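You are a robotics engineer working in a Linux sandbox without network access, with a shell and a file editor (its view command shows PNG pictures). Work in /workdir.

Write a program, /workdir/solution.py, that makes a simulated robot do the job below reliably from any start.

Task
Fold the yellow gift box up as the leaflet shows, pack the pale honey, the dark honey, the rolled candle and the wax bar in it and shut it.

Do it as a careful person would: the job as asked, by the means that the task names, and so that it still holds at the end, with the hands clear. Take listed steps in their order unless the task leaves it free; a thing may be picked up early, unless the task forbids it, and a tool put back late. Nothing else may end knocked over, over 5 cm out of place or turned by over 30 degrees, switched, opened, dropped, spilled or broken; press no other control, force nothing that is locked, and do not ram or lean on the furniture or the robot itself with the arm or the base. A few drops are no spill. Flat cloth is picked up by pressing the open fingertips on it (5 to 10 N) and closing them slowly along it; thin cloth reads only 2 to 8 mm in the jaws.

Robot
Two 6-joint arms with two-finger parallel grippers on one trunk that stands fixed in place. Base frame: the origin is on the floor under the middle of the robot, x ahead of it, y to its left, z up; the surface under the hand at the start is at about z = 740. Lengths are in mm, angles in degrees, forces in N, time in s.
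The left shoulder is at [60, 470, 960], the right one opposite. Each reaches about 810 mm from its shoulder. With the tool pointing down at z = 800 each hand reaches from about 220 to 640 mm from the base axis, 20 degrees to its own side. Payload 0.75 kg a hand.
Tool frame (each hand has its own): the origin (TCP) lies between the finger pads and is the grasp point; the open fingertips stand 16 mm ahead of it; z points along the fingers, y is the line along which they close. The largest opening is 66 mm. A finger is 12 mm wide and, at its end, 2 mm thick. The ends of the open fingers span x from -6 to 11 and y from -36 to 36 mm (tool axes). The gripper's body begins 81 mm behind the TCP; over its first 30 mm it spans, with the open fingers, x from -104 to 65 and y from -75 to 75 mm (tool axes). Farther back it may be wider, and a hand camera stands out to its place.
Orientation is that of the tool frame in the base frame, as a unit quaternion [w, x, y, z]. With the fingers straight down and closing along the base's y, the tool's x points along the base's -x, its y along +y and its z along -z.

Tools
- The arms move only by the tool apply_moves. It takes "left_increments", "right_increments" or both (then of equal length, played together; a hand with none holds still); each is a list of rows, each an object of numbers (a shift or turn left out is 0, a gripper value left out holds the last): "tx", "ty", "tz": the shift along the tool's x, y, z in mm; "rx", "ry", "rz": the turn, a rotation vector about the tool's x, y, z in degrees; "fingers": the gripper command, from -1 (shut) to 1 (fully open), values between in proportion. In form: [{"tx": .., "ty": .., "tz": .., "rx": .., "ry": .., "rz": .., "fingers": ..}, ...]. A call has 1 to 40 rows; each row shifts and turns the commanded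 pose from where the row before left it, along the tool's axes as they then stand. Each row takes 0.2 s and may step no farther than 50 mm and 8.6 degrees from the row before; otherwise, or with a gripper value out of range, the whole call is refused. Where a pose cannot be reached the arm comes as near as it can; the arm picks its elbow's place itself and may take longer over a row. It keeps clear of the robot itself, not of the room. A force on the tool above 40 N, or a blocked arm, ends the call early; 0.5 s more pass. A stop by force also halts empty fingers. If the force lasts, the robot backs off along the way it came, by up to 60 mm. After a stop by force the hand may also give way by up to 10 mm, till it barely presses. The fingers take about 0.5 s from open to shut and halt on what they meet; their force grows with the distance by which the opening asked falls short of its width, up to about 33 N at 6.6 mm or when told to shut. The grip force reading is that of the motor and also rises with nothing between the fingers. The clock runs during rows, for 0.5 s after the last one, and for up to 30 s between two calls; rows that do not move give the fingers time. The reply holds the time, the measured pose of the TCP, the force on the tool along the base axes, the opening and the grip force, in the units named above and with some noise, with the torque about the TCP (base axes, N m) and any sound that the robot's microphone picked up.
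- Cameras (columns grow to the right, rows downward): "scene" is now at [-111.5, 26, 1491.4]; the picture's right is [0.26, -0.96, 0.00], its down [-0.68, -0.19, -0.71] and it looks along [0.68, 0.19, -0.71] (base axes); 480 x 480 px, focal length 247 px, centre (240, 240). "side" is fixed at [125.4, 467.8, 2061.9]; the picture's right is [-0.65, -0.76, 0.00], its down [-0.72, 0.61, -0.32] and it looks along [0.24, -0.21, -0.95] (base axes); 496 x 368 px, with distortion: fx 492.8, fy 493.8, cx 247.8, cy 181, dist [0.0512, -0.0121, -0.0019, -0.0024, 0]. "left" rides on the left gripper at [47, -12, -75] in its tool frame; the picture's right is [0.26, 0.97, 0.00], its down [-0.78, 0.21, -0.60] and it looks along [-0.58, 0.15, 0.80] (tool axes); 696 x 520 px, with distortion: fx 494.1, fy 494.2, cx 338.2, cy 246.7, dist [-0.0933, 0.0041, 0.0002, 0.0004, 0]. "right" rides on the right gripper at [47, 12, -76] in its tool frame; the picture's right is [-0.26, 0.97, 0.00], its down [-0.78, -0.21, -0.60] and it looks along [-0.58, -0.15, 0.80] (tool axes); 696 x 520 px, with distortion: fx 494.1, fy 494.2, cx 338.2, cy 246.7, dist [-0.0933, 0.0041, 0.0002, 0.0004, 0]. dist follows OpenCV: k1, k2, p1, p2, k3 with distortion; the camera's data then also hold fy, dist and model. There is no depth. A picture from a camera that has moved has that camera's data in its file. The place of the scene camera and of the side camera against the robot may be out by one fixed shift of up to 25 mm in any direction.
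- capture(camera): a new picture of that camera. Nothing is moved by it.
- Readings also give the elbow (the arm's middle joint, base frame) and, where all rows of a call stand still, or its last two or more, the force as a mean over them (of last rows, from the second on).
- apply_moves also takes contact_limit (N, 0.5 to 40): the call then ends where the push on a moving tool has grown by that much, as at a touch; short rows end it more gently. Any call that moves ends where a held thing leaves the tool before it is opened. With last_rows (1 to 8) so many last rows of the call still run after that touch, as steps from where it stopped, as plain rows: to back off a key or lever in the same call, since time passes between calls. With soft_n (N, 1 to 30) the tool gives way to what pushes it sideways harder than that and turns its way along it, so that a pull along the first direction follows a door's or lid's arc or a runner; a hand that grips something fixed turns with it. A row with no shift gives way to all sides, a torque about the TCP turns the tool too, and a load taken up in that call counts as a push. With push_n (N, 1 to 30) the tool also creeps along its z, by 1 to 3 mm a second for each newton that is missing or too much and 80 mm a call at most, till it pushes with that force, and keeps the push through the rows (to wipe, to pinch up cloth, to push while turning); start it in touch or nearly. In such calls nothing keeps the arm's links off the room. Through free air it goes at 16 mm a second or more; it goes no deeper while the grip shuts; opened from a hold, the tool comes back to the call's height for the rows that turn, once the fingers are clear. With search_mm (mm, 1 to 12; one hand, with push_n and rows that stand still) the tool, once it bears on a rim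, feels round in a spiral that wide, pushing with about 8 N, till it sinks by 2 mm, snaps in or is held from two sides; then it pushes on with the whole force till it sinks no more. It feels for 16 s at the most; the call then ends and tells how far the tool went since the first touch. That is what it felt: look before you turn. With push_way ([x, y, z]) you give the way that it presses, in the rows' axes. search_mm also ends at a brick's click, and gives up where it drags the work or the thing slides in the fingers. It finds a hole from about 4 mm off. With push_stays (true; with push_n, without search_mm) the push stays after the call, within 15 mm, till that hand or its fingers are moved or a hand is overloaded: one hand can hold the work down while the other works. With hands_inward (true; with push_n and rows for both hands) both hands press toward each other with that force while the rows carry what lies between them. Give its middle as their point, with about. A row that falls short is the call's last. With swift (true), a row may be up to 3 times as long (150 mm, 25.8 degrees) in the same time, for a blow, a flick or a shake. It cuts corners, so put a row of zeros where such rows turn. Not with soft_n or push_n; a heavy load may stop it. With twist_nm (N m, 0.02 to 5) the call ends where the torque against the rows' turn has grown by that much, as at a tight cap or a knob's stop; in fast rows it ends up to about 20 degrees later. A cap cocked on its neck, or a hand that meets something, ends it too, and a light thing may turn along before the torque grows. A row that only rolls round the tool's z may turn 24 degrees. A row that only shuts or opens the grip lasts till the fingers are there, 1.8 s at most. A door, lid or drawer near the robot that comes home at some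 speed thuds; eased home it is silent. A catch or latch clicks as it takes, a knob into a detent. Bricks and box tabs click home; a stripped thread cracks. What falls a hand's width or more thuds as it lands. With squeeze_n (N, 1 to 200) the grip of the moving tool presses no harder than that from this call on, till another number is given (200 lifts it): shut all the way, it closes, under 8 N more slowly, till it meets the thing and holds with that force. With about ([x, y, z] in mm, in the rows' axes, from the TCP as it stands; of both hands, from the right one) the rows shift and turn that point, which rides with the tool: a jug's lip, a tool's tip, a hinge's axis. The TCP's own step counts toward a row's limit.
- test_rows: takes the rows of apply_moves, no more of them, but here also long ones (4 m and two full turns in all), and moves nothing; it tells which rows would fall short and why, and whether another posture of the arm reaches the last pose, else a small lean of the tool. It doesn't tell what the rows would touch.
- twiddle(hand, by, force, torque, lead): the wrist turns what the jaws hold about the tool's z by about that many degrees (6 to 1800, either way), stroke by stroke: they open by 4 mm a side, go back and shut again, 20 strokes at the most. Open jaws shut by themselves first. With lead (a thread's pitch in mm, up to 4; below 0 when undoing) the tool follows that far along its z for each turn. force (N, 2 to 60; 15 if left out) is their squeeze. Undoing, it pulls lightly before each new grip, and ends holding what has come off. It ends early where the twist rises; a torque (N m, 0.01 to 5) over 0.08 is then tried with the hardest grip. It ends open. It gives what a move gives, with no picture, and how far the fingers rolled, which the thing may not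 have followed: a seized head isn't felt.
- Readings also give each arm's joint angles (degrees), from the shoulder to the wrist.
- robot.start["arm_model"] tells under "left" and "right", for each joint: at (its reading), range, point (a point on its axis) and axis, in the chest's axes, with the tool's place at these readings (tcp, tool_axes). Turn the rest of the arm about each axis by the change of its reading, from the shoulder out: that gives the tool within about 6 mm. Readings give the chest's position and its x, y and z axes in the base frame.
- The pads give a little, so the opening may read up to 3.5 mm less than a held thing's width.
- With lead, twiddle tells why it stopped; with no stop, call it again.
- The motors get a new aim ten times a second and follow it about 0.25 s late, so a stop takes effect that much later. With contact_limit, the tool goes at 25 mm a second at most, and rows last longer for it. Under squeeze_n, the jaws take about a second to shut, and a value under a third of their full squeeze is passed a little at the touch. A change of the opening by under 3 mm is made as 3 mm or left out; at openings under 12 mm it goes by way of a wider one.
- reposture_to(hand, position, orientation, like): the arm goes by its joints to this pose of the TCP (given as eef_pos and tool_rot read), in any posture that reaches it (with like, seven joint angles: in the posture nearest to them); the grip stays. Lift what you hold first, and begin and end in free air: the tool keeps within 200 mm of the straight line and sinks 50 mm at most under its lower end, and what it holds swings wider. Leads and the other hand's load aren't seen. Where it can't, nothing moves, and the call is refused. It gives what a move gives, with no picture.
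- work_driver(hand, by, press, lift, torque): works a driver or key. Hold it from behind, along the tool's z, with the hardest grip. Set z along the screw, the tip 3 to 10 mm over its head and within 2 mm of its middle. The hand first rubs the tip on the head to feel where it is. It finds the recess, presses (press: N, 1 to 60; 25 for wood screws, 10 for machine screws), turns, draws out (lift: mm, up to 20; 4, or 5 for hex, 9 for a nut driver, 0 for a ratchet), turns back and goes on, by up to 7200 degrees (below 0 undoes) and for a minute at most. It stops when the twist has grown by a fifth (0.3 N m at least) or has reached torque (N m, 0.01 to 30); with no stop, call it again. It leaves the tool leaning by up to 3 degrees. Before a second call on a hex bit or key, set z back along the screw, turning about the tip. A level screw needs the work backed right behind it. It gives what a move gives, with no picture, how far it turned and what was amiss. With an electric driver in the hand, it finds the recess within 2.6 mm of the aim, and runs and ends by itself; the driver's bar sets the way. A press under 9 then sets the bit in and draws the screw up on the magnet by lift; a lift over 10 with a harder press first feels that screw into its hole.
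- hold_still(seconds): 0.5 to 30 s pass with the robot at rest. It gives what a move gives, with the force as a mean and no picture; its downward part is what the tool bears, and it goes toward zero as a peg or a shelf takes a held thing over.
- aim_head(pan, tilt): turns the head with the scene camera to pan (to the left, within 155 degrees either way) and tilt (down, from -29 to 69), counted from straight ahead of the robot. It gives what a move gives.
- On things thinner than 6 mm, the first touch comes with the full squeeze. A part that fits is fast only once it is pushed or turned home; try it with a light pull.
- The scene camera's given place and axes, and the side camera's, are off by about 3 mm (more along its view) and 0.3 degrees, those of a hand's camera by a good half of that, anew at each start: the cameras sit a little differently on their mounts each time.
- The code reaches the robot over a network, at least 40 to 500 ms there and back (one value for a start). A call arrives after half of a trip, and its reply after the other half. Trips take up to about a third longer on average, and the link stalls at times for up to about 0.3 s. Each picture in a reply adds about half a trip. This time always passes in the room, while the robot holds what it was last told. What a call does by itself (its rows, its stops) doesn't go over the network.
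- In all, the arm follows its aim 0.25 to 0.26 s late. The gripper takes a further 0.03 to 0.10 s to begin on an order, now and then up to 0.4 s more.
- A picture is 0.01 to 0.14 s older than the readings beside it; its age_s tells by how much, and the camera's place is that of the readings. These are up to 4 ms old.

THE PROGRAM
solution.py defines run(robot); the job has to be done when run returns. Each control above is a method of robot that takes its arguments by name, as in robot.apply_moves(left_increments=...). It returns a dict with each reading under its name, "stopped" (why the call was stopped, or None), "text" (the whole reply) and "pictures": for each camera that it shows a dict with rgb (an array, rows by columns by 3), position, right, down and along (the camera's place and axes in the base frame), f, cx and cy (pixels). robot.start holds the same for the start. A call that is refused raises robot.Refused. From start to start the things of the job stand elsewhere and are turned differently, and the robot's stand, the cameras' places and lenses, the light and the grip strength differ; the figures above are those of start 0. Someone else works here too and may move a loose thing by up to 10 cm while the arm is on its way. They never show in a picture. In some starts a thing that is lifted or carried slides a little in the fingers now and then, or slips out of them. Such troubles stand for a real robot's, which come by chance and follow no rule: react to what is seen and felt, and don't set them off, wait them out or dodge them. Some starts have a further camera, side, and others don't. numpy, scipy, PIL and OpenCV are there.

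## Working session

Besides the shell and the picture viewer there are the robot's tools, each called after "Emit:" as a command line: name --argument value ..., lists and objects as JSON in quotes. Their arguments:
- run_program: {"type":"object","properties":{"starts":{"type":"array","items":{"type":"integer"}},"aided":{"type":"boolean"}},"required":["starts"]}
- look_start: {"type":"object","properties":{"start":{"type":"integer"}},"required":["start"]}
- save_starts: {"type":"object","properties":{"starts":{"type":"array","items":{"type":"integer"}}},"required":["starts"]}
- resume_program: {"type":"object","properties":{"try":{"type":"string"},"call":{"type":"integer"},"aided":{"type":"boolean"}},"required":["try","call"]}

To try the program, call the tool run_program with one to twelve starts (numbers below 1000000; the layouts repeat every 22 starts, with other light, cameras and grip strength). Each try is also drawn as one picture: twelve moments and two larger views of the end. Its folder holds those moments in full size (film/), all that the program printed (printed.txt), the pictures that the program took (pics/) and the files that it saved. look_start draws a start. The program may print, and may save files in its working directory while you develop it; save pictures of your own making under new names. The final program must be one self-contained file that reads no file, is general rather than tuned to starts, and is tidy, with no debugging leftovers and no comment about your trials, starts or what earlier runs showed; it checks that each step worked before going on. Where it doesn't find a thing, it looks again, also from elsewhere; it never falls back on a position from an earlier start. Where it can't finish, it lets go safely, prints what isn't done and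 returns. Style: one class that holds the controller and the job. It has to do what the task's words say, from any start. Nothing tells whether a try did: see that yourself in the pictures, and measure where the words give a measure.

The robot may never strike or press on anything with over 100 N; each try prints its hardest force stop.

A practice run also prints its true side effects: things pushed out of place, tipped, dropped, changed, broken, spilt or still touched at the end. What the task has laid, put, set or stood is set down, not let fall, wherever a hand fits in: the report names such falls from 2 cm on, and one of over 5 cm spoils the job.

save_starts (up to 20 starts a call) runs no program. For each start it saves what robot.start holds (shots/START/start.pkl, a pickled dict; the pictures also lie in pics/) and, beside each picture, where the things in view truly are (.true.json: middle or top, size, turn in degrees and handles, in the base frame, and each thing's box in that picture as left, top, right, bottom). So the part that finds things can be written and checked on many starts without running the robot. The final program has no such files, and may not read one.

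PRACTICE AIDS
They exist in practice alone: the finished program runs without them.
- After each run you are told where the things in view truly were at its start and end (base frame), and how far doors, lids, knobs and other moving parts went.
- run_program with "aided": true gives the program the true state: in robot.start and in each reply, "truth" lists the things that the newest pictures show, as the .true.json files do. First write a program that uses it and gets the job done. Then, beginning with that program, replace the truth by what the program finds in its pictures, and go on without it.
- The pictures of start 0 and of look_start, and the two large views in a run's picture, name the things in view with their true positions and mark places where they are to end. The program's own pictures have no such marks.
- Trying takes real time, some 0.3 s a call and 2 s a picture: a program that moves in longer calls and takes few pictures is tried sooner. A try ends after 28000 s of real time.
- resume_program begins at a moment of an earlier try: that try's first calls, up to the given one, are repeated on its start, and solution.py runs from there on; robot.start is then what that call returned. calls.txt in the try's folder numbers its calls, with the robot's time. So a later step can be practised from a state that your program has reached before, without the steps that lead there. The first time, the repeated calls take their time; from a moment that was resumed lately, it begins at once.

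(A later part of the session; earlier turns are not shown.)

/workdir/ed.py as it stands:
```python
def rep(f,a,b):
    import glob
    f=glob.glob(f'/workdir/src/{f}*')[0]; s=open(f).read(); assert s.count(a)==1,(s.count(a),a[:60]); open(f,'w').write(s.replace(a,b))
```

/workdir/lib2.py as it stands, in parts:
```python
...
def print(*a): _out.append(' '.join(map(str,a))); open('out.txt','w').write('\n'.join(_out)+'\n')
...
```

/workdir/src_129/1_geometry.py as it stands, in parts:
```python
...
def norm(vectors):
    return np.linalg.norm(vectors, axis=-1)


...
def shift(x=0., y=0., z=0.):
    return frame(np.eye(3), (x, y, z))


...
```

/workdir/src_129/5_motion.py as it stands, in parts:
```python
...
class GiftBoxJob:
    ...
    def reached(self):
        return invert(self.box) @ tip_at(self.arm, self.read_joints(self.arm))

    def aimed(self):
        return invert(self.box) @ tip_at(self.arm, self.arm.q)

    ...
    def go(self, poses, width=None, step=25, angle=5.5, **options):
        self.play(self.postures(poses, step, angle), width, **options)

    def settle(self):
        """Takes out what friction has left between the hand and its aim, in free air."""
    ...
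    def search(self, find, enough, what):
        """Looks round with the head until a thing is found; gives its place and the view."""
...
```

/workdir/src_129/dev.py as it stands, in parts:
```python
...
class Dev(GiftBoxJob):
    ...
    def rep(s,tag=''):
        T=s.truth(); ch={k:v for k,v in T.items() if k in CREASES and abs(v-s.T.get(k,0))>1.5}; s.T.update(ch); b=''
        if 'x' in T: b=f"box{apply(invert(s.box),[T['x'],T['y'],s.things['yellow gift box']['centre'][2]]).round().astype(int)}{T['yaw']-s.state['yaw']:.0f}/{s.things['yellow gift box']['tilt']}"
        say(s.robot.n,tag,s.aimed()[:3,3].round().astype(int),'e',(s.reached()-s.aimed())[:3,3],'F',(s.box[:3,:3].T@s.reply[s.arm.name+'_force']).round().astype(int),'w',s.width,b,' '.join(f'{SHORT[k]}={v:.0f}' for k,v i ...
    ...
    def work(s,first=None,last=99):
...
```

View /workdir/v/a.png

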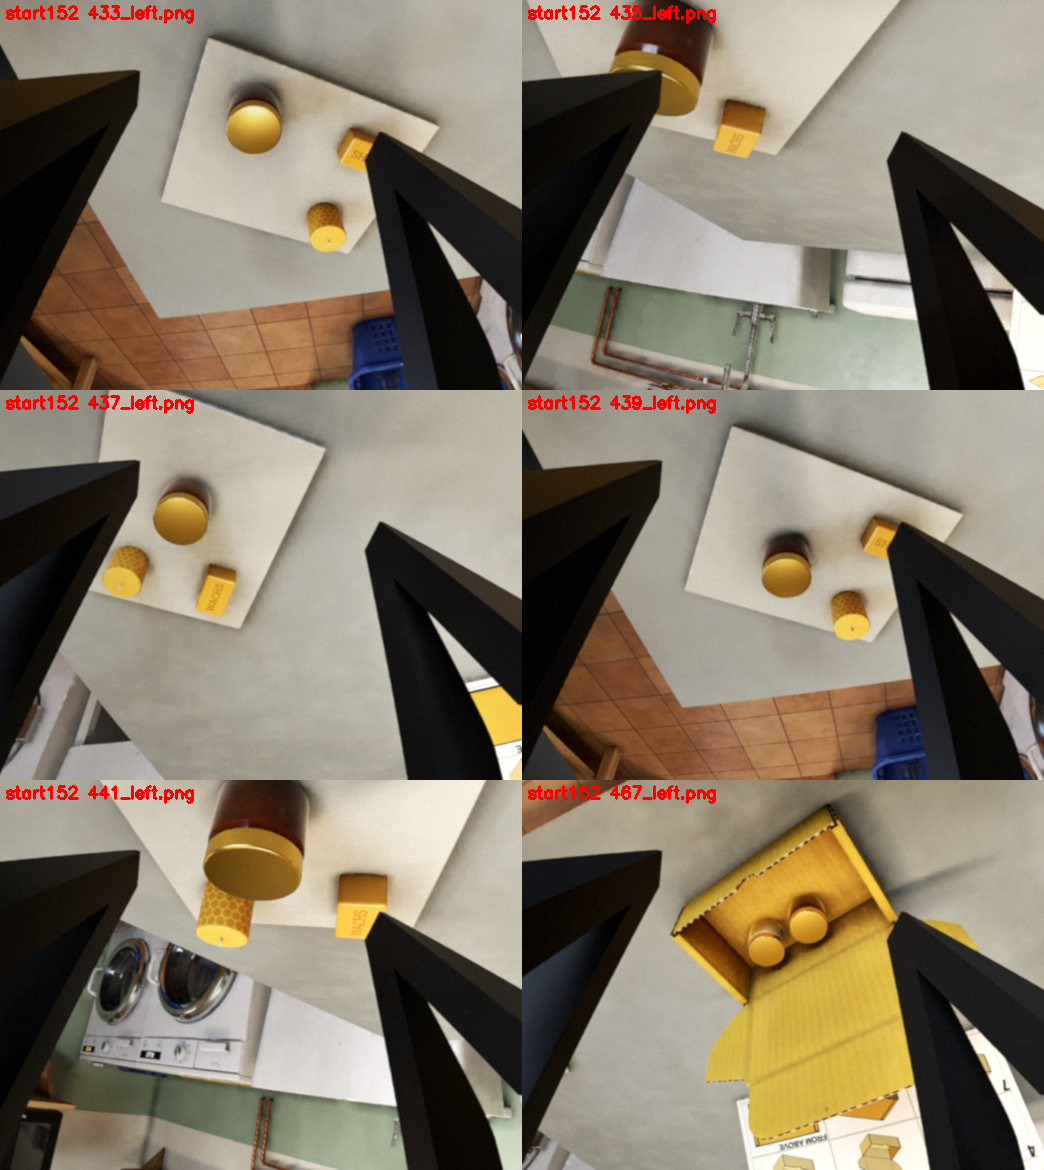

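```bash
cd /workdir && for s in 152 154; do python3 - $s <<'E'
import sys
L=[l.split() for l in open(f'runs/129_start{sys.argv[1]}/calls.txt') if l[0].isdigit()]
out='';t0=0
for l in L[:420]:
    t=float(l[1]); k=l[3]
    if int(l[0])>38:
        out+= f' |{l[0]}\n' if k=='capture' else f' {t-t0:.1f}'+{'apply_moves':'','reposture_to':'R','hold_still':'H'}.get(k,k)
    t0=t
print(out); print()
E
done
```

```text
 1.9 |40
 5.7 0.9 0.8 1.3 1.1 4.3 1.7 3.8 |49
 4.3 1.3 1.1 1.0 1.9 3.6 1.7 0.9 1.6 2.1 1.5 1.6R 0.9 |63
 10.5 1.1 1.9 0.8 8.8 8.6 1.7 4.6H 7.9 1.1 1.3 5.1 |76
 4.9 0.8 0.9 1.3 1.1 1.0 1.9 1.3 1.0 1.1 2.5 1.0R 0.9 1.0 1.5 |92
 4.6 0.9 0.8 1.3 1.1 1.1 1.8 4.6 1.1 1.7 2.5 2.7 |105
 6.3 1.1 2.0 0.8 8.7 8.7 4.7H 6.3 1.1 1.3 5.2 |117
 8.5 0.9 1.6 0.8 4.8 1.1 1.0 5.1 |126
 7.1 1.0 0.9 0.9 1.2 1.1 1.4 1.5 2.3 2.1 1.4 1.5 1.4 1.9 3.7H 2.2 1.4 5.7 |145
 7.1 1.1 1.2 1.1 1.5 1.4 2.3 2.1 1.4 1.7 1.5 1.7 3.6H 2.3 0.9 6.5 |162
 2.2 5.0R 2.7 1.0 1.3 1.1 1.5 1.4 2.3 2.3 2.0 1.4 1.5 1.8 3.7H 2.2 1.0 2.0 1.1 1.5 1.4 3.7H 2.3 0.8 2.8 4.2R 1.3 |190
 2.5 4.7R 2.7 1.1 1.3 1.0 1.5 1.5 2.3 2.3 1.5 1.4 1.5 1.4 3.7H 2.3 0.8 2.1 1.1 1.4 1.5 3.7H 2.2 0.9 2.7 4.3R 1.4 |218
 7.6 0.9 2.0 0.9 2.3 1.0 1.1 5.1 |227
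 6.5 0.9 0.8 0.9 2.2 0.8 8.7 0.9 2.7H 5.7 1.2 1.3 3.9 |241
 7.8 0.8 0.9 0.9 1.5 0.8 8.7 0.9 2.7H 5.6 1.3 1.3 4.7 |255
 6.2 0.9 1.1 5.7 1.2 1.1 1.7 3.2 |264
 6.2 0.9 0.9 0.8 1.1 8.7 0.9 1.6 2.6 4.1 2.6 4.4 3.1 4.5 2.3 2.4 2.2 2.4 2.3 2.3 2.6 2.9 0.9 2.9 2.5 8.7 1.9 4.3 2.3 2.1 1.4R 1.3 |297
 5.2 0.8 1.1 8.7 0.9 1.7 2.1 4.1 2.6 5.0 3.1 4.4 2.1 2.5 2.1 2.1 2.0 2.6 1.3 3.2 2.4 1.5 0.8 3.0 2.5 9.1 2.1 4.7 2.1 2.0 1.4R 1.3 |330
 5.3 0.9 0.8 1.7 1.1 1.0 1.1 1.3 4.0 |340
 6.0 0.9 0.9 1.7 1.0 1.1 1.0 1.3 4.9 |350
 6.1 0.8 0.9 0.8 1.8 0.9 3.5 1.1 1.0 3.3 |361
 6.3 |363
 3.7 |365
 6.2 |367
 1.7 0.8 0.9 2.5 8.1 2.4 1.1 0.9 0.9 1.0 1.1 1.9 4.0 |381
 4.6 |383
 3.7 |385
 8.1 |387
 2.8 |389
 3.7 |391
 6.5 |393
 1.7 0.8 0.9 2.3 7.6 2.9 1.6 0.8 1.0 1.1 0.9 9.7 1.5 0.9 0.8 0.9 1.1 1.0 1.5 2.1 2.0R 1.4 1.1 1.7 |418
 6.1 |420


 2.1 |40
 5.5 0.9 0.9 1.3 1.0 3.1 1.7 3.5 |49
 4.4 1.3 1.1 1.0 1.9 3.5 1.6 0.9 1.6 2.0 1.5 1.7R 0.9 |63
 10.7 1.1 0.8 0.9 1.8 0.8 8.8 8.6 0.9 4.6H 8.3 1.9 1.3 5.3 |78
 4.7 0.9 1.3 1.1 1.0 1.9 3.9 1.6 0.9 1.7 2.7 2.2 1.2R 1.3 |93
 6.2 1.1 0.9 1.8 0.9 8.7 8.3 4.6H 6.4 1.1 1.2 5.2 |106
 8.4 0.8 0.9 0.9 1.9 0.9 2.3 1.4 1.1 5.1 |117
 7.2 1.1 0.9 1.2 1.1 1.5 1.5 2.2 2.2 1.4 1.5 1.5 1.7 3.7H 2.2 0.9 5.9 |135
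 3.6 |137
 7.0 1.0 1.3 1.1 1.5 1.5 2.3 2.1 1.5 1.4 1.5 1.7 3.6H 2.3 0.9 6.5 |154
 2.5 4.9R 2.9 1.0 0.9 0.8 1.3 1.2 1.6 1.6 2.3 2.3 1.5 1.5 1.5 1.5 3.6H 2.3 0.9 2.0 1.1 1.5 1.5 3.6H 2.3 1.0 2.7 4.0R 1.3 |184
 2.2 4.6R 2.9 1.1 0.9 0.8 1.3 1.1 1.5 1.4 2.3 2.3 1.9 1.5 1.5 1.5 3.9H 2.2 1.0 2.1 1.1 1.4 1.5 3.7H 2.3 0.9 2.6 4.1R 1.4 |214
 7.6 0.9 0.9 0.9 2.0 0.9 2.3 1.1 1.0 4.9 |225
 6.4 0.9 0.8 0.9 2.4 0.9 8.5 2.6H 5.7 1.3 1.3 3.6 |238
 7.7 1.0 0.9 0.8 1.5 0.9 8.1 2.7H 5.7 1.3 1.2 4.7 |251
 7.2 0.9 1.0 2.2 0.8 2.4 1.0 1.1 4.3 |261
 3.1 4.2R 2.5 0.8 1.0 1.1 6.4 1.4 1.1 1.7 2.1 4.0R 1.3 |275
 6.2 0.8 0.9 1.0 8.7 1.7 2.2 3.5 2.6 4.3 3.1 4.1 2.9 3.0 2.1 2.1 2.1 2.3 3.0 3.3 2.1 2.1 5.0 2.3 2.1 2.9 |302
 5.2 0.9 0.9 0.9 1.1 8.7 1.7 2.1 3.2 2.5 4.2 3.3 4.3 2.1 2.6 2.3 2.3 2.0 2.3 2.0 2.8 2.6 2.1 4.7 2.7 2.0 2.9 |330
 5.0 0.9 0.9 1.7 1.1 1.1 1.0 1.5 3.9 |340
 6.2 0.9 1.6 1.1 1.1 1.1 1.4 5.2 |349
 6.0 0.9 1.0 2.4 0.9 3.5 1.1 1.1 3.3 |359
 4.0 3.7 |362
 3.7 |364
 4.8 |366
 1.7 0.9 0.9 1.8 7.8 0.9 0.9 0.8 1.1 1.1 1.5 3.9 4.6 |380
 4.5 |382
 7.5 |384
 1.7 0.9 0.9 1.6 7.7 2.4 1.1 0.9 0.8 1.1 1.8 1.3 3.9 |398
 4.7 |400
 4.5 |402
 5.5 |404
 1.7 0.9 0.8 1.7 8.1 2.8 1.1 0.9 0.9 1.1 2.3 1.3 3.8 |418
 2.9 3.7
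```

```bash
cd /workdir && for f in data/12[0-7]_start*/out.txt data/11[2-7]_start*/out.txt; do grep -B1 -A1 -E "^[0-9]+ grip " $f | grep -A1 set_down | grep -B1 " grip " | grep -v '^--' | sed 's/  */ /g; s/\[ /[/g' | paste - - ; done | python3 -c "
import sys,re,numpy as np
R=[]
for l in sys.stdin:
    F=re.findall(r'F \[(-?\d+) (-?\d+) (-?\d+)\]',l); e=re.findall(r' e \[ *(\S+) +(\S+) +([^\] ]+)',l)
    if len(F)==2: R.append((np.linalg.norm(np.array(F[0],float)),int(F[0][2]),int(F[1][2]),float(e[0][2]),l.strip()[:200]))
print(len(R)); a=np.array([r[:4] for r in R]); print(np.percentile(a,[0,5,25,50,75,95,100],axis=0).round(1))
for r in sorted(R)[-6:]: print(r[4])
"; grep -h STOP data/12[0-7]_start*/out.txt data/11[2-7]_start*/out.txt | sed 's/  */ /g' | cut -c1-110 | sed -E 's/^[0-9]+ //; s/row [0-9]+//' | cut -c1-70 | sort | uniq -c
```

```text
319
[[  2.    1.   -1.  -12.9]
 [  3.4   2.    0.   -2.4]
 [  6.4   4.    1.   -0.8]
 [  8.8   6.    3.    0.1]
 [ 11.2   8.    3.    1.4]
 [ 15.7  13.    4.    4. ]
 [ 38.8  37.   11.   16.8]]
322 set_down [3 48 9] e [3.2 -1. 4.9] F [-10 6 18] w 25.6 box[-10 2 1]-0/0 	323 grip [3 48 9] e [0.1 -0.4 -1.6] F [-5 3 3] w 33.2 box[-10 2 1]-0/0
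462 set_down [-201 -285 6] e [1.5 3.3 9.2] F [-10 -8 18] w 25.1 box[5 -1 1]-1/0 	463 grip [-201 -285 6] e [-1.4 0.6 -2.3] F [-4 -1 5] w 33.4 box[5 -1 1]-1/0
535 set_down [-182 -355 14] e [4.5 3.1 12.4] F [-11 -7 21] w 24.7 box[10 4 1]1/0 	536 grip [-182 -355 14] e [0.3 -0.5 -4. ] F [0 -2 6] w 32.9 box[10 4 1]1/0
540 set_down [-102 -346 25] e [5.7 2. 16.8] F [-13 -8 22] w 30.4 box[-3 -7 1]-1/0 	541 grip [-102 -346 25] e [-1.6 -0.3 -10.7] F [-1 -1 2] w 38.4 box[-3 -7 1]-1/0
396 set_down [-136 -496 28] e [5.2 0.5 14.5] F [-17 -8 30] w 36.7 box[10 5 1]1/0 	397 grip [-136 -496 28] e [-2.8 -0. -11.9] F [0 0 3] w 44.6 box[10 5 1]1/0
387 set_down [-174 -477 28] e [1.7 3.3 9.6] F [-10 -6 37] w 37.8 box[-2 3 1]-0/0 	388 grip [-174 -477 28] e [-2.7 -0.6 -8.6] F [-1 0 4] w 45.8 box[-2 3 1]-0/0
      1 STOP a pose was out of reach [ -21 -281 74] e [0. 0. 0.] F [0 8 2] w 3
      1 STOP a pose was out of reach [ 402 -186 47] e [0. 0. 0.] F [ 0 1 -1] w
      1 STOP a pose was out of reach [-156 -511 38] e [0. 0. 0.] F [2 1 1] w 3
      1 STOP a pose was out of reach [-305 -366 77] e [0. 0. 0.] F [0 0 2] w 6
      1 STOP reposture_to was refused: it found no way there; nothing moved [ 
      1 STOP reposture_to was refused: it found no way there; nothing moved [-
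     17 STOP stopped in  (left hand): the force on the tool passed its limit a
      2 STOP stopped in  (left hand): the held thing left the tool; the comman
      1 STOP stopped in  (right hand): the held thing left the tool; the comma
```

```bash
cd /workdir && python3 - <<'E'
import glob,re,numpy as np
first=[];last=[]
for f in glob.glob('data/1[12]*_start*/out.txt'):
    L=[re.sub(r'\[ ','[',re.sub(' +',' ',l)) for l in open(f)]
    for i,l in enumerate(L):
        if re.match(r'\d+ set_down',l):
            m=re.search(r'set_down \[(\S+) (\S+) (\S+)\] e \[(\S+) (\S+) ([^\] ]+) ?\] F \[(\S+) (\S+) (\S+)\]',l)
            if not m: continue
            v=list(map(float,m.groups())); prev=L[i-1].split()[1]
            if prev in('pack','convey','put'): first.append((v,f,i))
            elif ' grip ' in L[i+1]: last.append((v,f,i))
for name,S in(('first',first),('last',last)):
    a=np.array([s[0] for s in S]); inb=(abs(a[:,0])<60)&(abs(a[:,1])<80)
    for k in(inb,~inb):
        print(name,k.sum(),'lag',np.percentile(a[k,5],[0,5,50,90,95,98,100]).round(1),'F',np.percentile(a[k,8],[0,5,50,90,95,98,100]).round(1))
print(sorted([(s[0][8],s[0][5]) for s in first])[-22:])
print(sorted([(s[0][5],s[0][8]) for s in first])[-22:])
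for v,f,i in sorted(last,key=lambda s:-s[0][8])[:4]:
    L=[re.sub(r'\[ ','[',re.sub(' +',' ',l)) for l in open(f)]
    print(f); print(''.join(l[:90].rstrip()+'\n' for l in L[i-6:i+3]))
E
```

```text
first 212 lag [-7.  -3.4 -1.2  0.3  1.   1.5  4.5] F [ 1.  2.  2.  4.  4.  5. 15.]
first 151 lag [-21.9  -6.1  -2.5   0.4   8.2  11.1  21.4] F [ 0.   1.5  3.   6.  13.5 20.  25. ]
last 212 lag [-3.2 -1.7  0.2  2.9  3.6  5.1  6.9] F [ 2.  3.  6. 12. 13. 16. 22.]
last 147 lag [-15.7  -3.3   0.2   4.1   7.3  14.2  31.2] F [-2.   2.   6.  10.4 13.  21.1 37. ]
[(5.0, -0.1), (5.0, 0.4), (5.0, 1.2), (6.0, -6.7), (6.0, 1.6), (7.0, 0.2), (7.0, 0.2), (9.0, 2.3), (10.0, -6.4), (10.0, 3.5), (10.0, 14.9), (11.0, 11.1), (13.0, 9.2), (14.0, 7.3), (14.0, 14.3), (15.0, 4.5), (15.0, 9.9), (20.0, -17.1), (20.0, 9.9), (21.0, -21.9), (21.0, 9.4), (25.0, 6.5)]
[(1.2, 5.0), (1.3, 3.0), (1.3, 4.0), (1.4, 3.0), (1.4, 4.0), (1.5, 2.0), (1.6, 4.0), (1.6, 6.0), (1.8, 3.0), (2.3, 9.0), (3.5, 10.0), (4.5, 15.0), (6.5, 25.0), (7.3, 14.0), (9.2, 13.0), (9.4, 21.0), (9.9, 15.0), (9.9, 20.0), (11.1, 11.0), (14.3, 14.0), (14.9, 10.0), (21.4, 0.0)]
data/120_start118/out.txt
FAIL pack ('pale honey',) test drop
382 travel [-7 243 300] e [0.4 0.8 1.3] F [7 0 4] w 65.8 box[-2 3 1]-0/0
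383 convey [-174 -477 48] e [-1.7 1.7 -1.4] F [8 3 -4] w 37.8 box[-2 3 1]-0/0
384 set_down [-174 -477 34] e [0.3 2.9 6.5] F [-7 -4 25] w 37.8 box[-2 3 1]-0/0
385 settle [-174 -477 34] e [0.8 3.1 6.1] F [-7 -7 36] w 37.8 box[-2 3 1]-0/0
386 settle [-174 -477 34] e [1.3 2.9 5.5] F [-9 -5 36] w 37.8 box[-2 3 1]-0/0
387 set_down [-174 -477 28] e [1.7 3.3 9.6] F [-10 -6 37] w 37.8 box[-2 3 1]-0/0
388 grip [-174 -477 28] e [-2.7 -0.6 -8.6] F [-1 0 4] w 45.8 box[-2 3 1]-0/0
389 set_down [-174 -477 103] e [1.9 -0.4 -7.4] F [-2 0 -5] w 45.8 box[-2 3 1]-0/0

data/120_start119/out.txt
FAIL pack ('pale honey',) test drop
391 travel [-82 219 300] e [0.4 2.7 0.8] F [8 0 4] w 65.7 box[10 5 1]1/0
392 convey [-136 -496 48] e [0.2 0.4 -2.3] F [6 3 -4] w 36.9 box[10 5 1]1/0
393 set_down [-136 -496 34] e [3. 0.2 9.4] F [-8 -3 21] w 36.9 box[10 5 1]1/0
394 settle [-136 -496 34] e [3.2 0.3 9.6] F [-10 -5 24] w 36.9 box[10 5 1]1/0
395 settle [-136 -496 34] e [4.1 0.1 8.9] F [-12 -8 32] w 36.9 box[10 5 1]1/0
396 set_down [-136 -496 28] e [5.2 0.5 14.5] F [-17 -8 30] w 36.7 box[10 5 1]1/0
397 grip [-136 -496 28] e [-2.8 -0. -11.9] F [0 0 3] w 44.6 box[10 5 1]1/0
398 set_down [-136 -496 103] e [-0.2 -1.7 -9.1] F [-1 -1 -5] w 44.6 box[10 5 1]1/0

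data/124_start134/out.txt
FAIL pack ('rolled candle',) test drop
535 travel [-42 198 300] e [3.3 1.2 -3.1] F [6 -1 1] w 65.9 box[-4 -6 1]-1/0
536 convey [-102 -346 45] e [0.6 0.5 -2.6] F [-9 -5 4] w 30.4 box[-3 -7 1]-1/0
537 set_down [-102 -346 31] e [4.5 1.6 11.1] F [-4 -1 11] w 30.4 box[-3 -7 1]-1/0
538 settle [-102 -346 31] e [4.7 1.6 11. ] F [-6 -3 16] w 30.4 box[-3 -7 1]-1/0
539 settle [-102 -346 31] e [4.7 1.6 11. ] F [-5 -3 19] w 30.4 box[-3 -7 1]-1/0
540 set_down [-102 -346 25] e [5.7 2. 16.8] F [-13 -8 22] w 30.4 box[-3 -7 1]-1/0
541 grip [-102 -346 25] e [-1.6 -0.3 -10.7] F [-1 -1 2] w 38.4 box[-3 -7 1]-1/0
542 set_down [-102 -346 100] e [-1.2 -1.3 -10. ] F [-2 -1 -3] w 38.4 box[-3 -7 1]-1/0

data/119_start104/out.txt
266 grip [-85 -301 6] e [0.2 1. 0. ] F [1 -2 2] w 25.2 box[-4 1 1]-0/0
267 convey [-17 -170 97] e [-2.3 -0.3 -1. ] F [0 1 -5] w 25.2 box[-4 1 1]-0/0
268 pack [3 48 54] e [-0.6 0.3 -0.3] F [-6 2 3] w 25.2 box[-4 1 1]-0/0
269 set_down [3 48 15] e [0.1 1.6 2.3] F [-2 1 9] w 25.2 box[-4 1 1]-0/0
270 settle [3 48 15] e [-0.5 1.5 0.3] F [-9 5 13] w 25.2 box[-4 1 1]-0/0
271 settle [3 48 15] e [0.2 0.4 0. ] F [-8 7 13] w 25.2 box[-4 1 1]-0/0
272 set_down [3 48 9] e [3.5 -1.5 5.6] F [-13 8 22] w 25.2 box[-3 1 1]0/0
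273 grip [3 48 9] e [2.8 -1.3 5.4] F [-2 1 0] w 32.9 box[-3 1 1]0/0
274 set_down [3 48 84] e [-1.4 -0.4 -1.5] F [-1 1 -5] w 32.9 box[-3 1 1]0/0
```

```bash
cd /workdir && python3 - <<'E'
from ed import rep
rep(6,'''    def set_down(self, pose):
        self.go(shift(z=6) @ pose)
        self.settle()
        self.go(pose, step=3)
        if self.width < 15:
''','''    def lands(self, pose, step):
        """Lowers the hand to a pose, and tells whether what it holds has come to bear on the way."""
        self.go(pose, step=step)
        short = (self.reached() - self.aimed())[2, 3]
        return short > 2 and short + self.load > 13

    def set_down(self, pose):
        """A thing that has slid in the fingers lands early, and is let go there."""
        if not any(self.lands(shift(z=height) @ pose, height) for height in (15, 6)):
            self.settle()
            self.go(pose, step=3)
        if self.width < 15:
''')
rep(6,'''                if arm.took and self.width > 15:
''','''                if arm.took and arm.fingers == -1 and self.width > 15:
''')
E
python3 - <<'E'
import glob,cv2,numpy as np
ims=[]
for s in (151,156,157,150):
    fs=sorted(glob.glob(f'/workdir/runs/129_start{s}/pics/*_left.png'))
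    print(s,[f[-12:-9] for f in fs[-12:]])
    im=cv2.resize(cv2.imread(fs[-9]),(522,390)); cv2.putText(im,str(s),(5,18),0,.6,(0,0,255),2); ims.append(im)
cv2.imwrite('/workdir/v/a.png',np.vstack([np.hstack(ims[:2]),np.hstack(ims[2:])]))
E
cat slipfull.txt; sed -n 1,49p src/dev.py
```

```text
151 ['530', '544', '556', '567', '578', '588', '590', '596', '608', '620', '636', '643']
156 ['524', '526', '540', '550', '561', '572', '581', '587', '599', '610', '628', '635']
157 ['462', '464', '478', '489', '500', '511', '521', '528', '539', '552', '570', '577']
150 ['573', '575', '590', '601', '611', '620', '630', '636', '647', '659', '674', '681']
ATTEMPTS=5
class Slip(Dev):
    dropped=(); armed=False
    def convey(s,goal):
        name=s.arm.took[0]
        s.armed=name not in s.dropped and int(s.reply['clock']*10)%4>0; s.dropped+=(name,)
        return super().convey(goal)
    def play(s,postures,*a,**k):
        if not s.armed: return super().play(postures,*a,**k)
        s.armed=False; rng=np.random.default_rng(int(s.reply['clock']*10)); n=min(int(len(postures)*rng.uniform(.15,1.15))+1,len(postures))
        w=np.r_[np.zeros(n),60,60,60]
        super().play((list(postures)+[postures[-1]]*3)[:n+2],w); s.grip(0); s.arm.in_step=False
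        say('DROPPED',n,len(postures))
        raise RuntimeError('test drop')
    def look_at_goods(s,*a):
        try: super().look_at_goods(*a)
        finally: say('TRUE',*[f"{k[:4]} {np.array(s.things[k]['centre'])} tilt {s.things[k].get('tilt')}" for k in a[0] if k in s.things])
def job(robot): Slip(robot).work()
import pickle,glob,traceback,time,copy
np.set_printoptions(precision=1,suppress=True,linewidth=200)
_out=[]
def say(*a): _out.append(' '.join(map(str,a))); open('out.txt','w').write('\n'.join(_out)+'\n')
class Count:
    def __init__(s,r): s.r=r; s.start=r.start; s.Refused=r.Refused; s.n=0; s.hook=None
    def __getattr__(s,a):
        def f(**k):
            r=getattr(s.r,a)(**k); s.n+=1; return r
        return f
class Dev(GiftBoxJob):
    verbose=0
    def __init__(s,robot,run=None,n=0):
        s.done=0; s.tr=[]
        r=Count(robot); s.log=[]; s.saves={}; s.T={}; s.things={}; s.t0=time.time()
        if run: s.__dict__.update(pickle.loads(pickle.load(open(glob.glob(f'/workdir/*/{run}/states.pkl')[0],'rb'))[n])); s.robot=r; s.reply=robot.start; r.n=n
        else: super().__init__(r)
    def save(s,tag=''):
        s.saves[s.robot.n]=pickle.dumps({k:v for k,v in s.__dict__.items() if k not in('robot','reply','log','saves','t0','verbose','survey')})
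        pickle.dump(s.saves,open('states.pkl','wb'))
        if tag: say(f"#{s.robot.n} {tag} t={s.reply['clock']:.0f}",*([__import__('resource').getrusage(0).ru_maxrss//1000] if tag=='END' else []))
    def truth(s):
        t=s.reply.get('truth',[]); s.things.update({x['name']:x for x in t}); return true_state(t,s.state['yaw'])
    def capture(s,camera):
        p=super().capture(camera); T=s.truth(); s.T.update(T)
        s.log.append(dict(n=s.robot.n,cam=camera,pic=dict(p,rgb=cv2.imencode('.webp',p['rgb'],[cv2.IMWRITE_WEBP_QUALITY,101])[1]),q=s.read_joints(s.arm),T=dict(s.T),things=dict(s.things),seen=[x['name'] for x in s.reply.get('truth',[])],state=dict(s.state),changes=dict(s.changes),locked=set(s.locked),
            arm=SimpleNamespace(**{**s.arm.__dict__,'views':[]}),room=copy.deepcopy(s.room),stack=[f.name for f in traceback.extract_stack()][-8:-1]))
        pickle.dump(s.log[-1],open(f'pic{s.robot.n:04d}.pkl','wb')); s.log[-1]=0; return p
    def rep(s,tag=''):
        T=s.truth(); ch={k:v for k,v in T.items() if k in CREASES and abs(v-s.T.get(k,0))>1.5}; s.T.update(ch); b=''
        if 'x' in T: b=f"box{apply(invert(s.box),[T['x'],T['y'],s.things['yellow gift box']['centre'][2]]).round().astype(int)}{T['yaw']-s.state['yaw']:.0f}/{s.things['yellow gift box']['tilt']}"
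        say(s.robot.n,tag,s.aimed()[:3,3].round().astype(int),'e',(s.reached()-s.aimed())[:3,3],'F',(s.box[:3,:3].T@s.reply[s.arm.name+'_force']).round().astype(int),'w',s.width,b,' '.join(f'{SHORT[k]}={v:.0f}' for k,v in ch.items()))
    def call(s,control,**k):
        try: super().call(control,**k)
        except RuntimeError as e: s.rep('STOP '+str(e)[:100]); raise
        ex=[l for l in s.reply['text'].split('\n') if l and not l.startswith(('left','right','clock','chest','head','stop'))]
        if ex: say(s.robot.n,*ex)
        s.rep([f.name for f in traceback.extract_stack() if f.name not in('call','play','go')][-1])
    def look(s):
        ch=list(s.changes); n=len(s.log)
        try: super().look()
        finally:
            T=s.T; d=[s.state[k]-T.get(k,0) for k in STATE[:3]]
            say('LOOK',len(s.log)-n,s.place,'d',np.array(d),*[f'{SHORT[k]}={s.state[k]:.0f}/{T.get(k,0):.0f}' for k in CREASES if k in ch or T and abs(s.state[k]-T.get(k,0))>6])
    def look_at_goods(s,*a):
        try: super().look_at_goods(*a)
        finally: say('GOODS',s.arm.name,*[f"{k[:4]} {v} d{v[:2]-s.things[k]['centre'][:2] if k in s.things else ''}" for k,v in s.room.goods.items() if k in a[0]])
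    def better_place(s,name,grips):
        p=super().better_place(name,grips); say('PLACE',name,s.place,'->',p,s.merits(STAGES[name],np.array([s.place,p]))); return p
```

View /workdir/v/a.png

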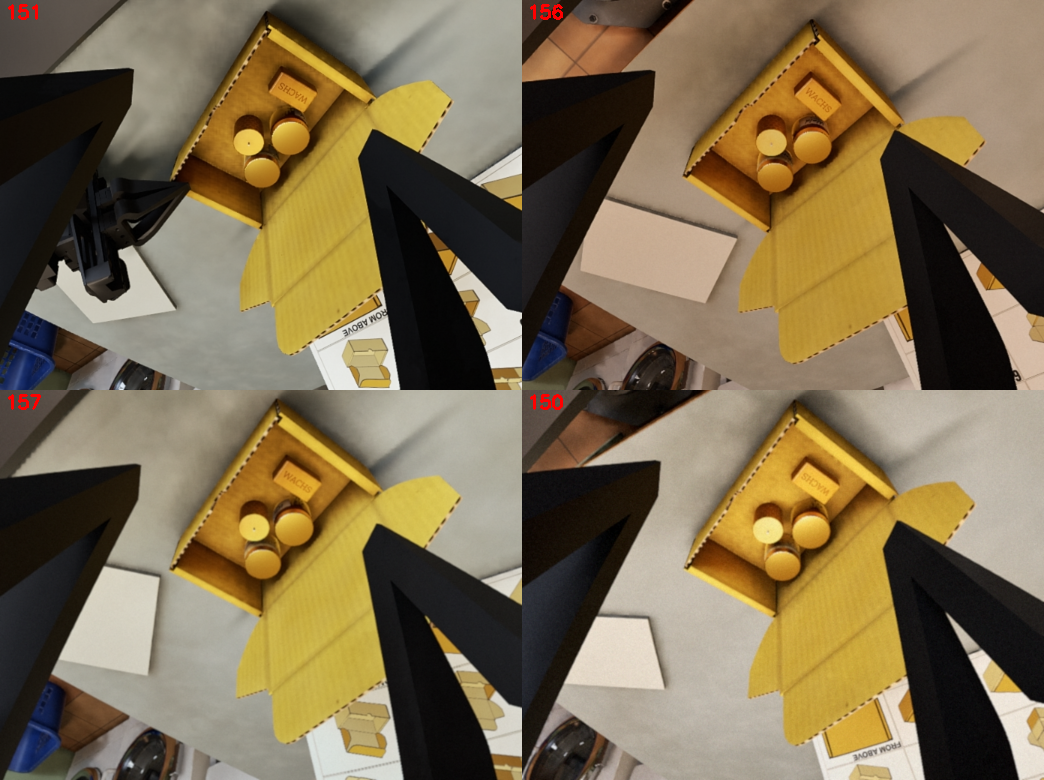

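```bash
cd /workdir && cat > early.txt <<'E'
ATTEMPTS=5
class Early(Dev):
    count=0; trip=False
    def set_down(s,pose):
        s.count+=1; low=(14,0,8,19,0)[s.count%5]; s.trip=s.count%4==2
        say('EARLY',low,s.trip)
        return super().set_down(shift(z=-low)@pose)
    def grip(s,*a,**k):
        super().grip(*a,**k)
        if s.trip:
            s.trip=False; s.arm.in_step=False; raise RuntimeError('test stop')
def job(robot): Early(robot).work(0,22)
E
./mk < early.txt
```

```text
(no output)
```

Emit:
run_program --starts '[152,150,153]' --aided true

```text
start 152: the program ran to its end; ended at 1093 s after 470 calls; force stops 0; side effects: none; picture: runs/130_start152/film.png
truly, at the start (base frame, mm): yellow gift box middle [405.0, 355.0, 741.0], turned -104.0 degrees; pale honey middle [451.0, -22.0, 767.0], turned 71.0 degrees; yellow gift box inside top [409.0, 354.0, 743.0], turned -104.0 degrees; dark honey middle [478.0, 53.0, 767.0], turned 71.0 degrees; rolled candle middle [546.0, -56.0, 765.0], turned 71.0 degrees; wax bar middle [572.0, 20.0, 758.0], turned 161.0 degrees; yellow gift box front wall middle [320.0, 376.0, 741.0], turned to 0.0 degrees (shut 90.0, open 0.0); yellow gift box right front ear middle [293.0, 265.0, 741.0], turned to -0.0 degrees (shut 90.0, open 0.0); yellow gift box right outer wall middle [374.0, 234.0, 741.0], turned to -0.0 degrees (shut 90.0, open 0.0); yellow gift box right wall top middle [366.0, 200.0, 741.0], turned to 0.0 degrees (shut 90.0, open 0.0); yellow gift box back wall middle [490.0, 333.0, 741.0], turned to -0.0 degrees (shut 90.0, open 0.0); yellow gift box right back ear middle [461.0, 222.0, 741.0], turned to 0.0 degrees (shut 90.0, open 0.0); yellow gift box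 right inner wall middle [357.0, 167.0, 741.0], turned to 0.0 degrees (shut 90.0, open 0.0); yellow gift box left front ear middle [349.0, 488.0, 741.0], turned to -0.0 degrees (shut 90.0, open 0.0); yellow gift box left outer wall middle [435.0, 476.0, 741.0], turned to -0.0 degrees (shut 90.0, open 0.0); yellow gift box left back ear middle [517.0, 445.0, 741.0], turned to 0.0 degrees (shut 90.0, open 0.0)
truly, at the end (base frame, mm): yellow gift box middle [371.0, 423.0, 741.0], turned -66.0 degrees; pale honey middle [412.0, 394.0, 762.0], turned 132.0 degrees; yellow gift box inside top [375.0, 425.0, 743.0], turned -66.0 degrees; dark honey middle [395.0, 447.0, 762.0], turned 168.0 degrees; rolled candle middle [366.0, 408.0, 760.0], turned 115.0 degrees; wax bar middle [354.0, 466.0, 753.0], turned -154.0 degrees; yellow gift box tuck flap middle [425.0, 447.0, 942.0], turned to -0.0 degrees (shut 90.0, open 0.0); yellow gift box left lid wing middle [381.0, 543.0, 860.0], turned to 0.6 degrees (shut 90.0, open 0.0); yellow gift box lid middle [424.0, 447.0, 859.0], turned to -0.2 degrees (shut 90.0, open 0.0); yellow gift box left wall top middle [335.0, 506.0, 805.0], turned to 88.0 degrees (shut 90.0, open 0.0); yellow gift box front wall middle [319.0, 400.0, 773.0], turned to 89.4 degrees (shut 90.0, open 0.0); yellow gift box left front ear middle [306.0, 493.0, 772.0], turned to 89.5 degrees (shut 90.0, open 0.0); yellow gift box left inner wall middle [336.0, 502.0, 774.0], turned to 91.4 degrees (shut 90.0, open 0.0); yellow gift box left outer wall middle [333.0, 509.0, 773.0], turned to 89.6 degrees (shut 90.0, open 0.0); yellow gift box right lid wing middle [467.0, 350.0, 860.0], turned to 0.3 degrees (shut 90.0, open 0.0); yellow gift box right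 wall top middle [408.0, 341.0, 805.0], turned to 89.1 degrees (shut 90.0, open 0.0)
truly, parts that move: yellow gift box front wall turns from 90 (shut) to 0 (open) degrees: 0 at the start, -0.1 to 147.2 on the way, 89.4 at the end; yellow gift box right front ear turns from 90 (shut) to 0 (open) degrees: -0 at the start, -11.1 to 160.4 on the way, 89.5 at the end; yellow gift box right outer wall turns from 90 (shut) to 0 (open) degrees: -0 at the start, -0 to 90.4 on the way, 89.6 at the end; yellow gift box right wall top turns from 90 (shut) to 0 (open) degrees: 0 at the start, -0.1 to 99.7 on the way, 89.1 at the end; yellow gift box back wall turns from 90 (shut) to 0 (open) degrees: -0 at the start, -0 to 148.2 on the way, 89.5 at the end; yellow gift box right back ear turns from 90 (shut) to 0 (open) degrees: 0 at the start, -13 to 144.5 on the way, 89.5 at the end; yellow gift box right inner wall turns from 90 (shut) to 0 (open) degrees: 0 at the start, -0.2 to 106.3 on the way, 90.2 at the end; yellow gift box left front ear turns from 90 (shut) to 0 (open) degrees: -0 at the start, -23.1 to 154.5 on the way, 89.5 at the end

start 150: the program ran to its end; ended at 1211 s after 500 calls; force stops 0; side effects: none; picture: runs/130_start150/film.png
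truly, at the start (base frame, mm): yellow gift box middle [402.0, 237.0, 741.0], turned -69.0 degrees; pale honey middle [388.0, -68.0, 767.0], turned -39.0 degrees; yellow gift box inside top [406.0, 238.0, 743.0], turned -69.0 degrees; dark honey middle [450.0, -118.0, 767.0], turned -39.0 degrees; rolled candle middle [325.0, -145.0, 765.0], turned -39.0 degrees; wax bar middle [387.0, -196.0, 758.0], turned 51.0 degrees; honey gift fittings board middle [388.0, -132.0, 744.0], turned -39.0 degrees; yellow gift box front wall middle [321.0, 205.0, 741.0], turned to 0.0 degrees (shut 90.0, open 0.0); yellow gift box right front ear middle [363.0, 98.0, 741.0], turned to -0.0 degrees (shut 90.0, open 0.0); yellow gift box left front ear middle [280.0, 313.0, 741.0], turned to -0.0 degrees (shut 90.0, open 0.0); yellow gift box right outer wall middle [448.0, 120.0, 741.0], turned to -0.0 degrees (shut 90.0, open 0.0); yellow gift box right wall top middle [460.0, 88.0, 741.0], turned to 0.0 degrees (shut 90.0, open 0.0); yellow gift box left outer wall middle [357.0, 353.0, 741.0], turned to -0.0 degrees (shut 90.0, open 0.0); yellow gift box right inner wall middle [473.0, 56.0, 741.0], turned to 0.0 degrees (shut 90.0, open 0.0); yellow gift box back wall middle [485.0, 269.0, 741.0], turned to -0.0 degrees (shut 90.0, open 0.0); yellow gift box left wall top middle [344.0, 386.0, 741.0], turned to 0.0 degrees (shut 90.0, open 0.0)
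truly, at the end (base frame, mm): yellow gift box middle [488.0, 308.0, 741.0], turned -78.0 degrees; pale honey middle [526.0, 267.0, 762.0], turned 9.0 degrees; yellow gift box inside top [492.0, 309.0, 743.0], turned -78.0 degrees; dark honey middle [516.0, 319.0, 762.0], turned 127.0 degrees; rolled candle middle [490.0, 289.0, 760.0], turned 64.0 degrees; wax bar middle [484.0, 354.0, 753.0], turned -167.0 degrees; yellow gift box tuck flap middle [545.0, 320.0, 942.0], turned to -0.0 degrees (shut 90.0, open 0.0); yellow gift box left lid wing middle [523.0, 423.0, 860.0], turned to -0.3 degrees (shut 90.0, open 0.0); yellow gift box lid middle [544.0, 320.0, 859.0], turned to -0.1 degrees (shut 90.0, open 0.0); yellow gift box left wall top middle [469.0, 396.0, 805.0], turned to 87.4 degrees (shut 90.0, open 0.0); yellow gift box front wall middle [433.0, 296.0, 773.0], turned to 90.6 degrees (shut 90.0, open 0.0); yellow gift box left front ear middle [439.0, 390.0, 771.0], turned to 89.5 degrees (shut 90.0, open 0.0); yellow gift box left inner wall middle [470.0, 393.0, 774.0], turned to 92.0 degrees (shut 90.0, open 0.0); yellow gift box left outer wall middle [469.0, 399.0, 773.0], turned to 89.6 degrees (shut 90.0, open 0.0); yellow gift box right lid wing middle [566.0, 217.0, 860.0], turned to 0.4 degrees (shut 90.0, open 0.0); yellow gift box right wall top middle [507.0, 220.0, 805.0], turned to 88.7 degrees (shut 90.0, open 0.0)
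truly, parts that move: yellow gift box front wall turns from 90 (shut) to 0 (open) degrees: 0 at the start, -0.1 to 148.3 on the way, 90.6 at the end; yellow gift box right front ear turns from 90 (shut) to 0 (open) degrees: -0 at the start, -12.9 to 149.2 on the way, 89.5 at the end; yellow gift box left front ear turns from 90 (shut) to 0 (open) degrees: -0 at the start, -26.7 to 145.4 on the way, 89.5 at the end; yellow gift box right outer wall turns from 90 (shut) to 0 (open) degrees: -0 at the start, -0 to 90.4 on the way, 89.6 at the end; yellow gift box right wall top turns from 90 (shut) to 0 (open) degrees: 0 at the start, 0 to 99.4 on the way, 88.7 at the end; yellow gift box left outer wall turns from 90 (shut) to 0 (open) degrees: -0 at the start, -0 to 90.4 on the way, 89.6 at the end; yellow gift box right inner wall turns from 90 (shut) to 0 (open) degrees: 0 at the start, 0 to 108.6 on the way, 90.7 at the end; yellow gift box back wall turns from 90 (shut) to 0 (open) degrees: -0 at the start, -0 to 148.2 on the way, 89.5 at the end

start 153: the program ran to its end; ended at 1184 s after 503 calls; force stops 0; side effects: none; picture: runs/130_start153/film.png
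truly, at the start (base frame, mm): yellow gift box middle [442.0, 200.0, 741.0], turned -66.0 degrees; pale honey middle [337.0, -250.0, 767.0], turned 97.0 degrees; yellow gift box inside top [445.0, 201.0, 743.0], turned -66.0 degrees; dark honey middle [328.0, -171.0, 767.0], turned 97.0 degrees; rolled candle middle [437.0, -238.0, 765.0], turned 97.0 degrees; wax bar middle [427.0, -159.0, 758.0], turned -173.0 degrees; honey gift fittings board middle [382.0, -204.0, 744.0], turned 97.0 degrees; yellow gift box front wall middle [361.0, 164.0, 741.0], turned to 0.0 degrees (shut 90.0, open 0.0); yellow gift box right front ear middle [408.0, 60.0, 741.0], turned to -0.0 degrees (shut 90.0, open 0.0); yellow gift box left front ear middle [316.0, 270.0, 741.0], turned to -0.0 degrees (shut 90.0, open 0.0); yellow gift box right outer wall middle [492.0, 85.0, 741.0], turned to -0.0 degrees (shut 90.0, open 0.0); yellow gift box right inner wall middle [520.0, 22.0, 741.0], turned to 0.0 degrees (shut 90.0, open 0.0); yellow gift box right wall top middle [506.0, 53.0, 741.0], turned to 0.0 degrees (shut 90.0, open 0.0); yellow gift box left outer wall middle [391.0, 314.0, 741.0], turned to -0.0 degrees (shut 90.0, open 0.0); yellow gift box left wall top middle [377.0, 346.0, 741.0], turned to 0.0 degrees (shut 90.0, open 0.0); yellow gift box back wall middle [522.0, 235.0, 741.0], turned to -0.0 degrees (shut 90.0, open 0.0)
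truly, at the end (base frame, mm): yellow gift box middle [479.0, 280.0, 741.0], turned -82.0 degrees; pale honey middle [513.0, 237.0, 762.0], turned -116.0 degrees; yellow gift box inside top [483.0, 281.0, 743.0], turned -82.0 degrees; dark honey middle [509.0, 292.0, 762.0], turned 178.0 degrees; rolled candle middle [475.0, 260.0, 760.0], turned 142.0 degrees; wax bar middle [480.0, 325.0, 753.0], turned 9.0 degrees; yellow gift box tuck flap middle [537.0, 288.0, 942.0], turned to -0.0 degrees (shut 90.0, open 0.0); yellow gift box left lid wing middle [522.0, 393.0, 860.0], turned to 0.3 degrees (shut 90.0, open 0.0); yellow gift box lid middle [536.0, 288.0, 859.0], turned to -0.1 degrees (shut 90.0, open 0.0); yellow gift box left wall top middle [467.0, 370.0, 805.0], turned to 88.6 degrees (shut 90.0, open 0.0); yellow gift box front wall middle [423.0, 273.0, 773.0], turned to 89.9 degrees (shut 90.0, open 0.0); yellow gift box left front ear middle [436.0, 365.0, 772.0], turned to 89.5 degrees (shut 90.0, open 0.0); yellow gift box left inner wall middle [468.0, 366.0, 774.0], turned to 90.8 degrees (shut 90.0, open 0.0); yellow gift box left outer wall middle [467.0, 373.0, 773.0], turned to 89.6 degrees (shut 90.0, open 0.0); yellow gift box right lid wing middle [551.0, 184.0, 860.0], turned to 0.3 degrees (shut 90.0, open 0.0); yellow gift box right wall top middle [492.0, 191.0, 804.0], turned to 90.6 degrees (shut 90.0, open 0.0)
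truly, parts that move: yellow gift box front wall turns from 90 (shut) to 0 (open) degrees: 0 at the start, 0 to 148.3 on the way, 89.9 at the end; yellow gift box right front ear turns from 90 (shut) to 0 (open) degrees: -0 at the start, -12.9 to 161.1 on the way, 89.5 at the end; yellow gift box left front ear turns from 90 (shut) to 0 (open) degrees: -0 at the start, -27.5 to 152.2 on the way, 89.5 at the end; yellow gift box right outer wall turns from 90 (shut) to 0 (open) degrees: -0 at the start, -0 to 90.4 on the way, 89.6 at the end; yellow gift box right inner wall turns from 90 (shut) to 0 (open) degrees: 0 at the start, 0 to 103.3 on the way, 88.8 at the end; yellow gift box right wall top turns from 90 (shut) to 0 (open) degrees: 0 at the start, 0 to 99.5 on the way, 90.6 at the end; yellow gift box left outer wall turns from 90 (shut) to 0 (open) degrees: -0 at the start, -0 to 90.4 on the way, 89.6 at the end; yellow gift box left wall top turns from 90 (shut) to 0 (open) degrees: 0 at the start, 0 to 98.5 on the way, 88.6 at the end
```

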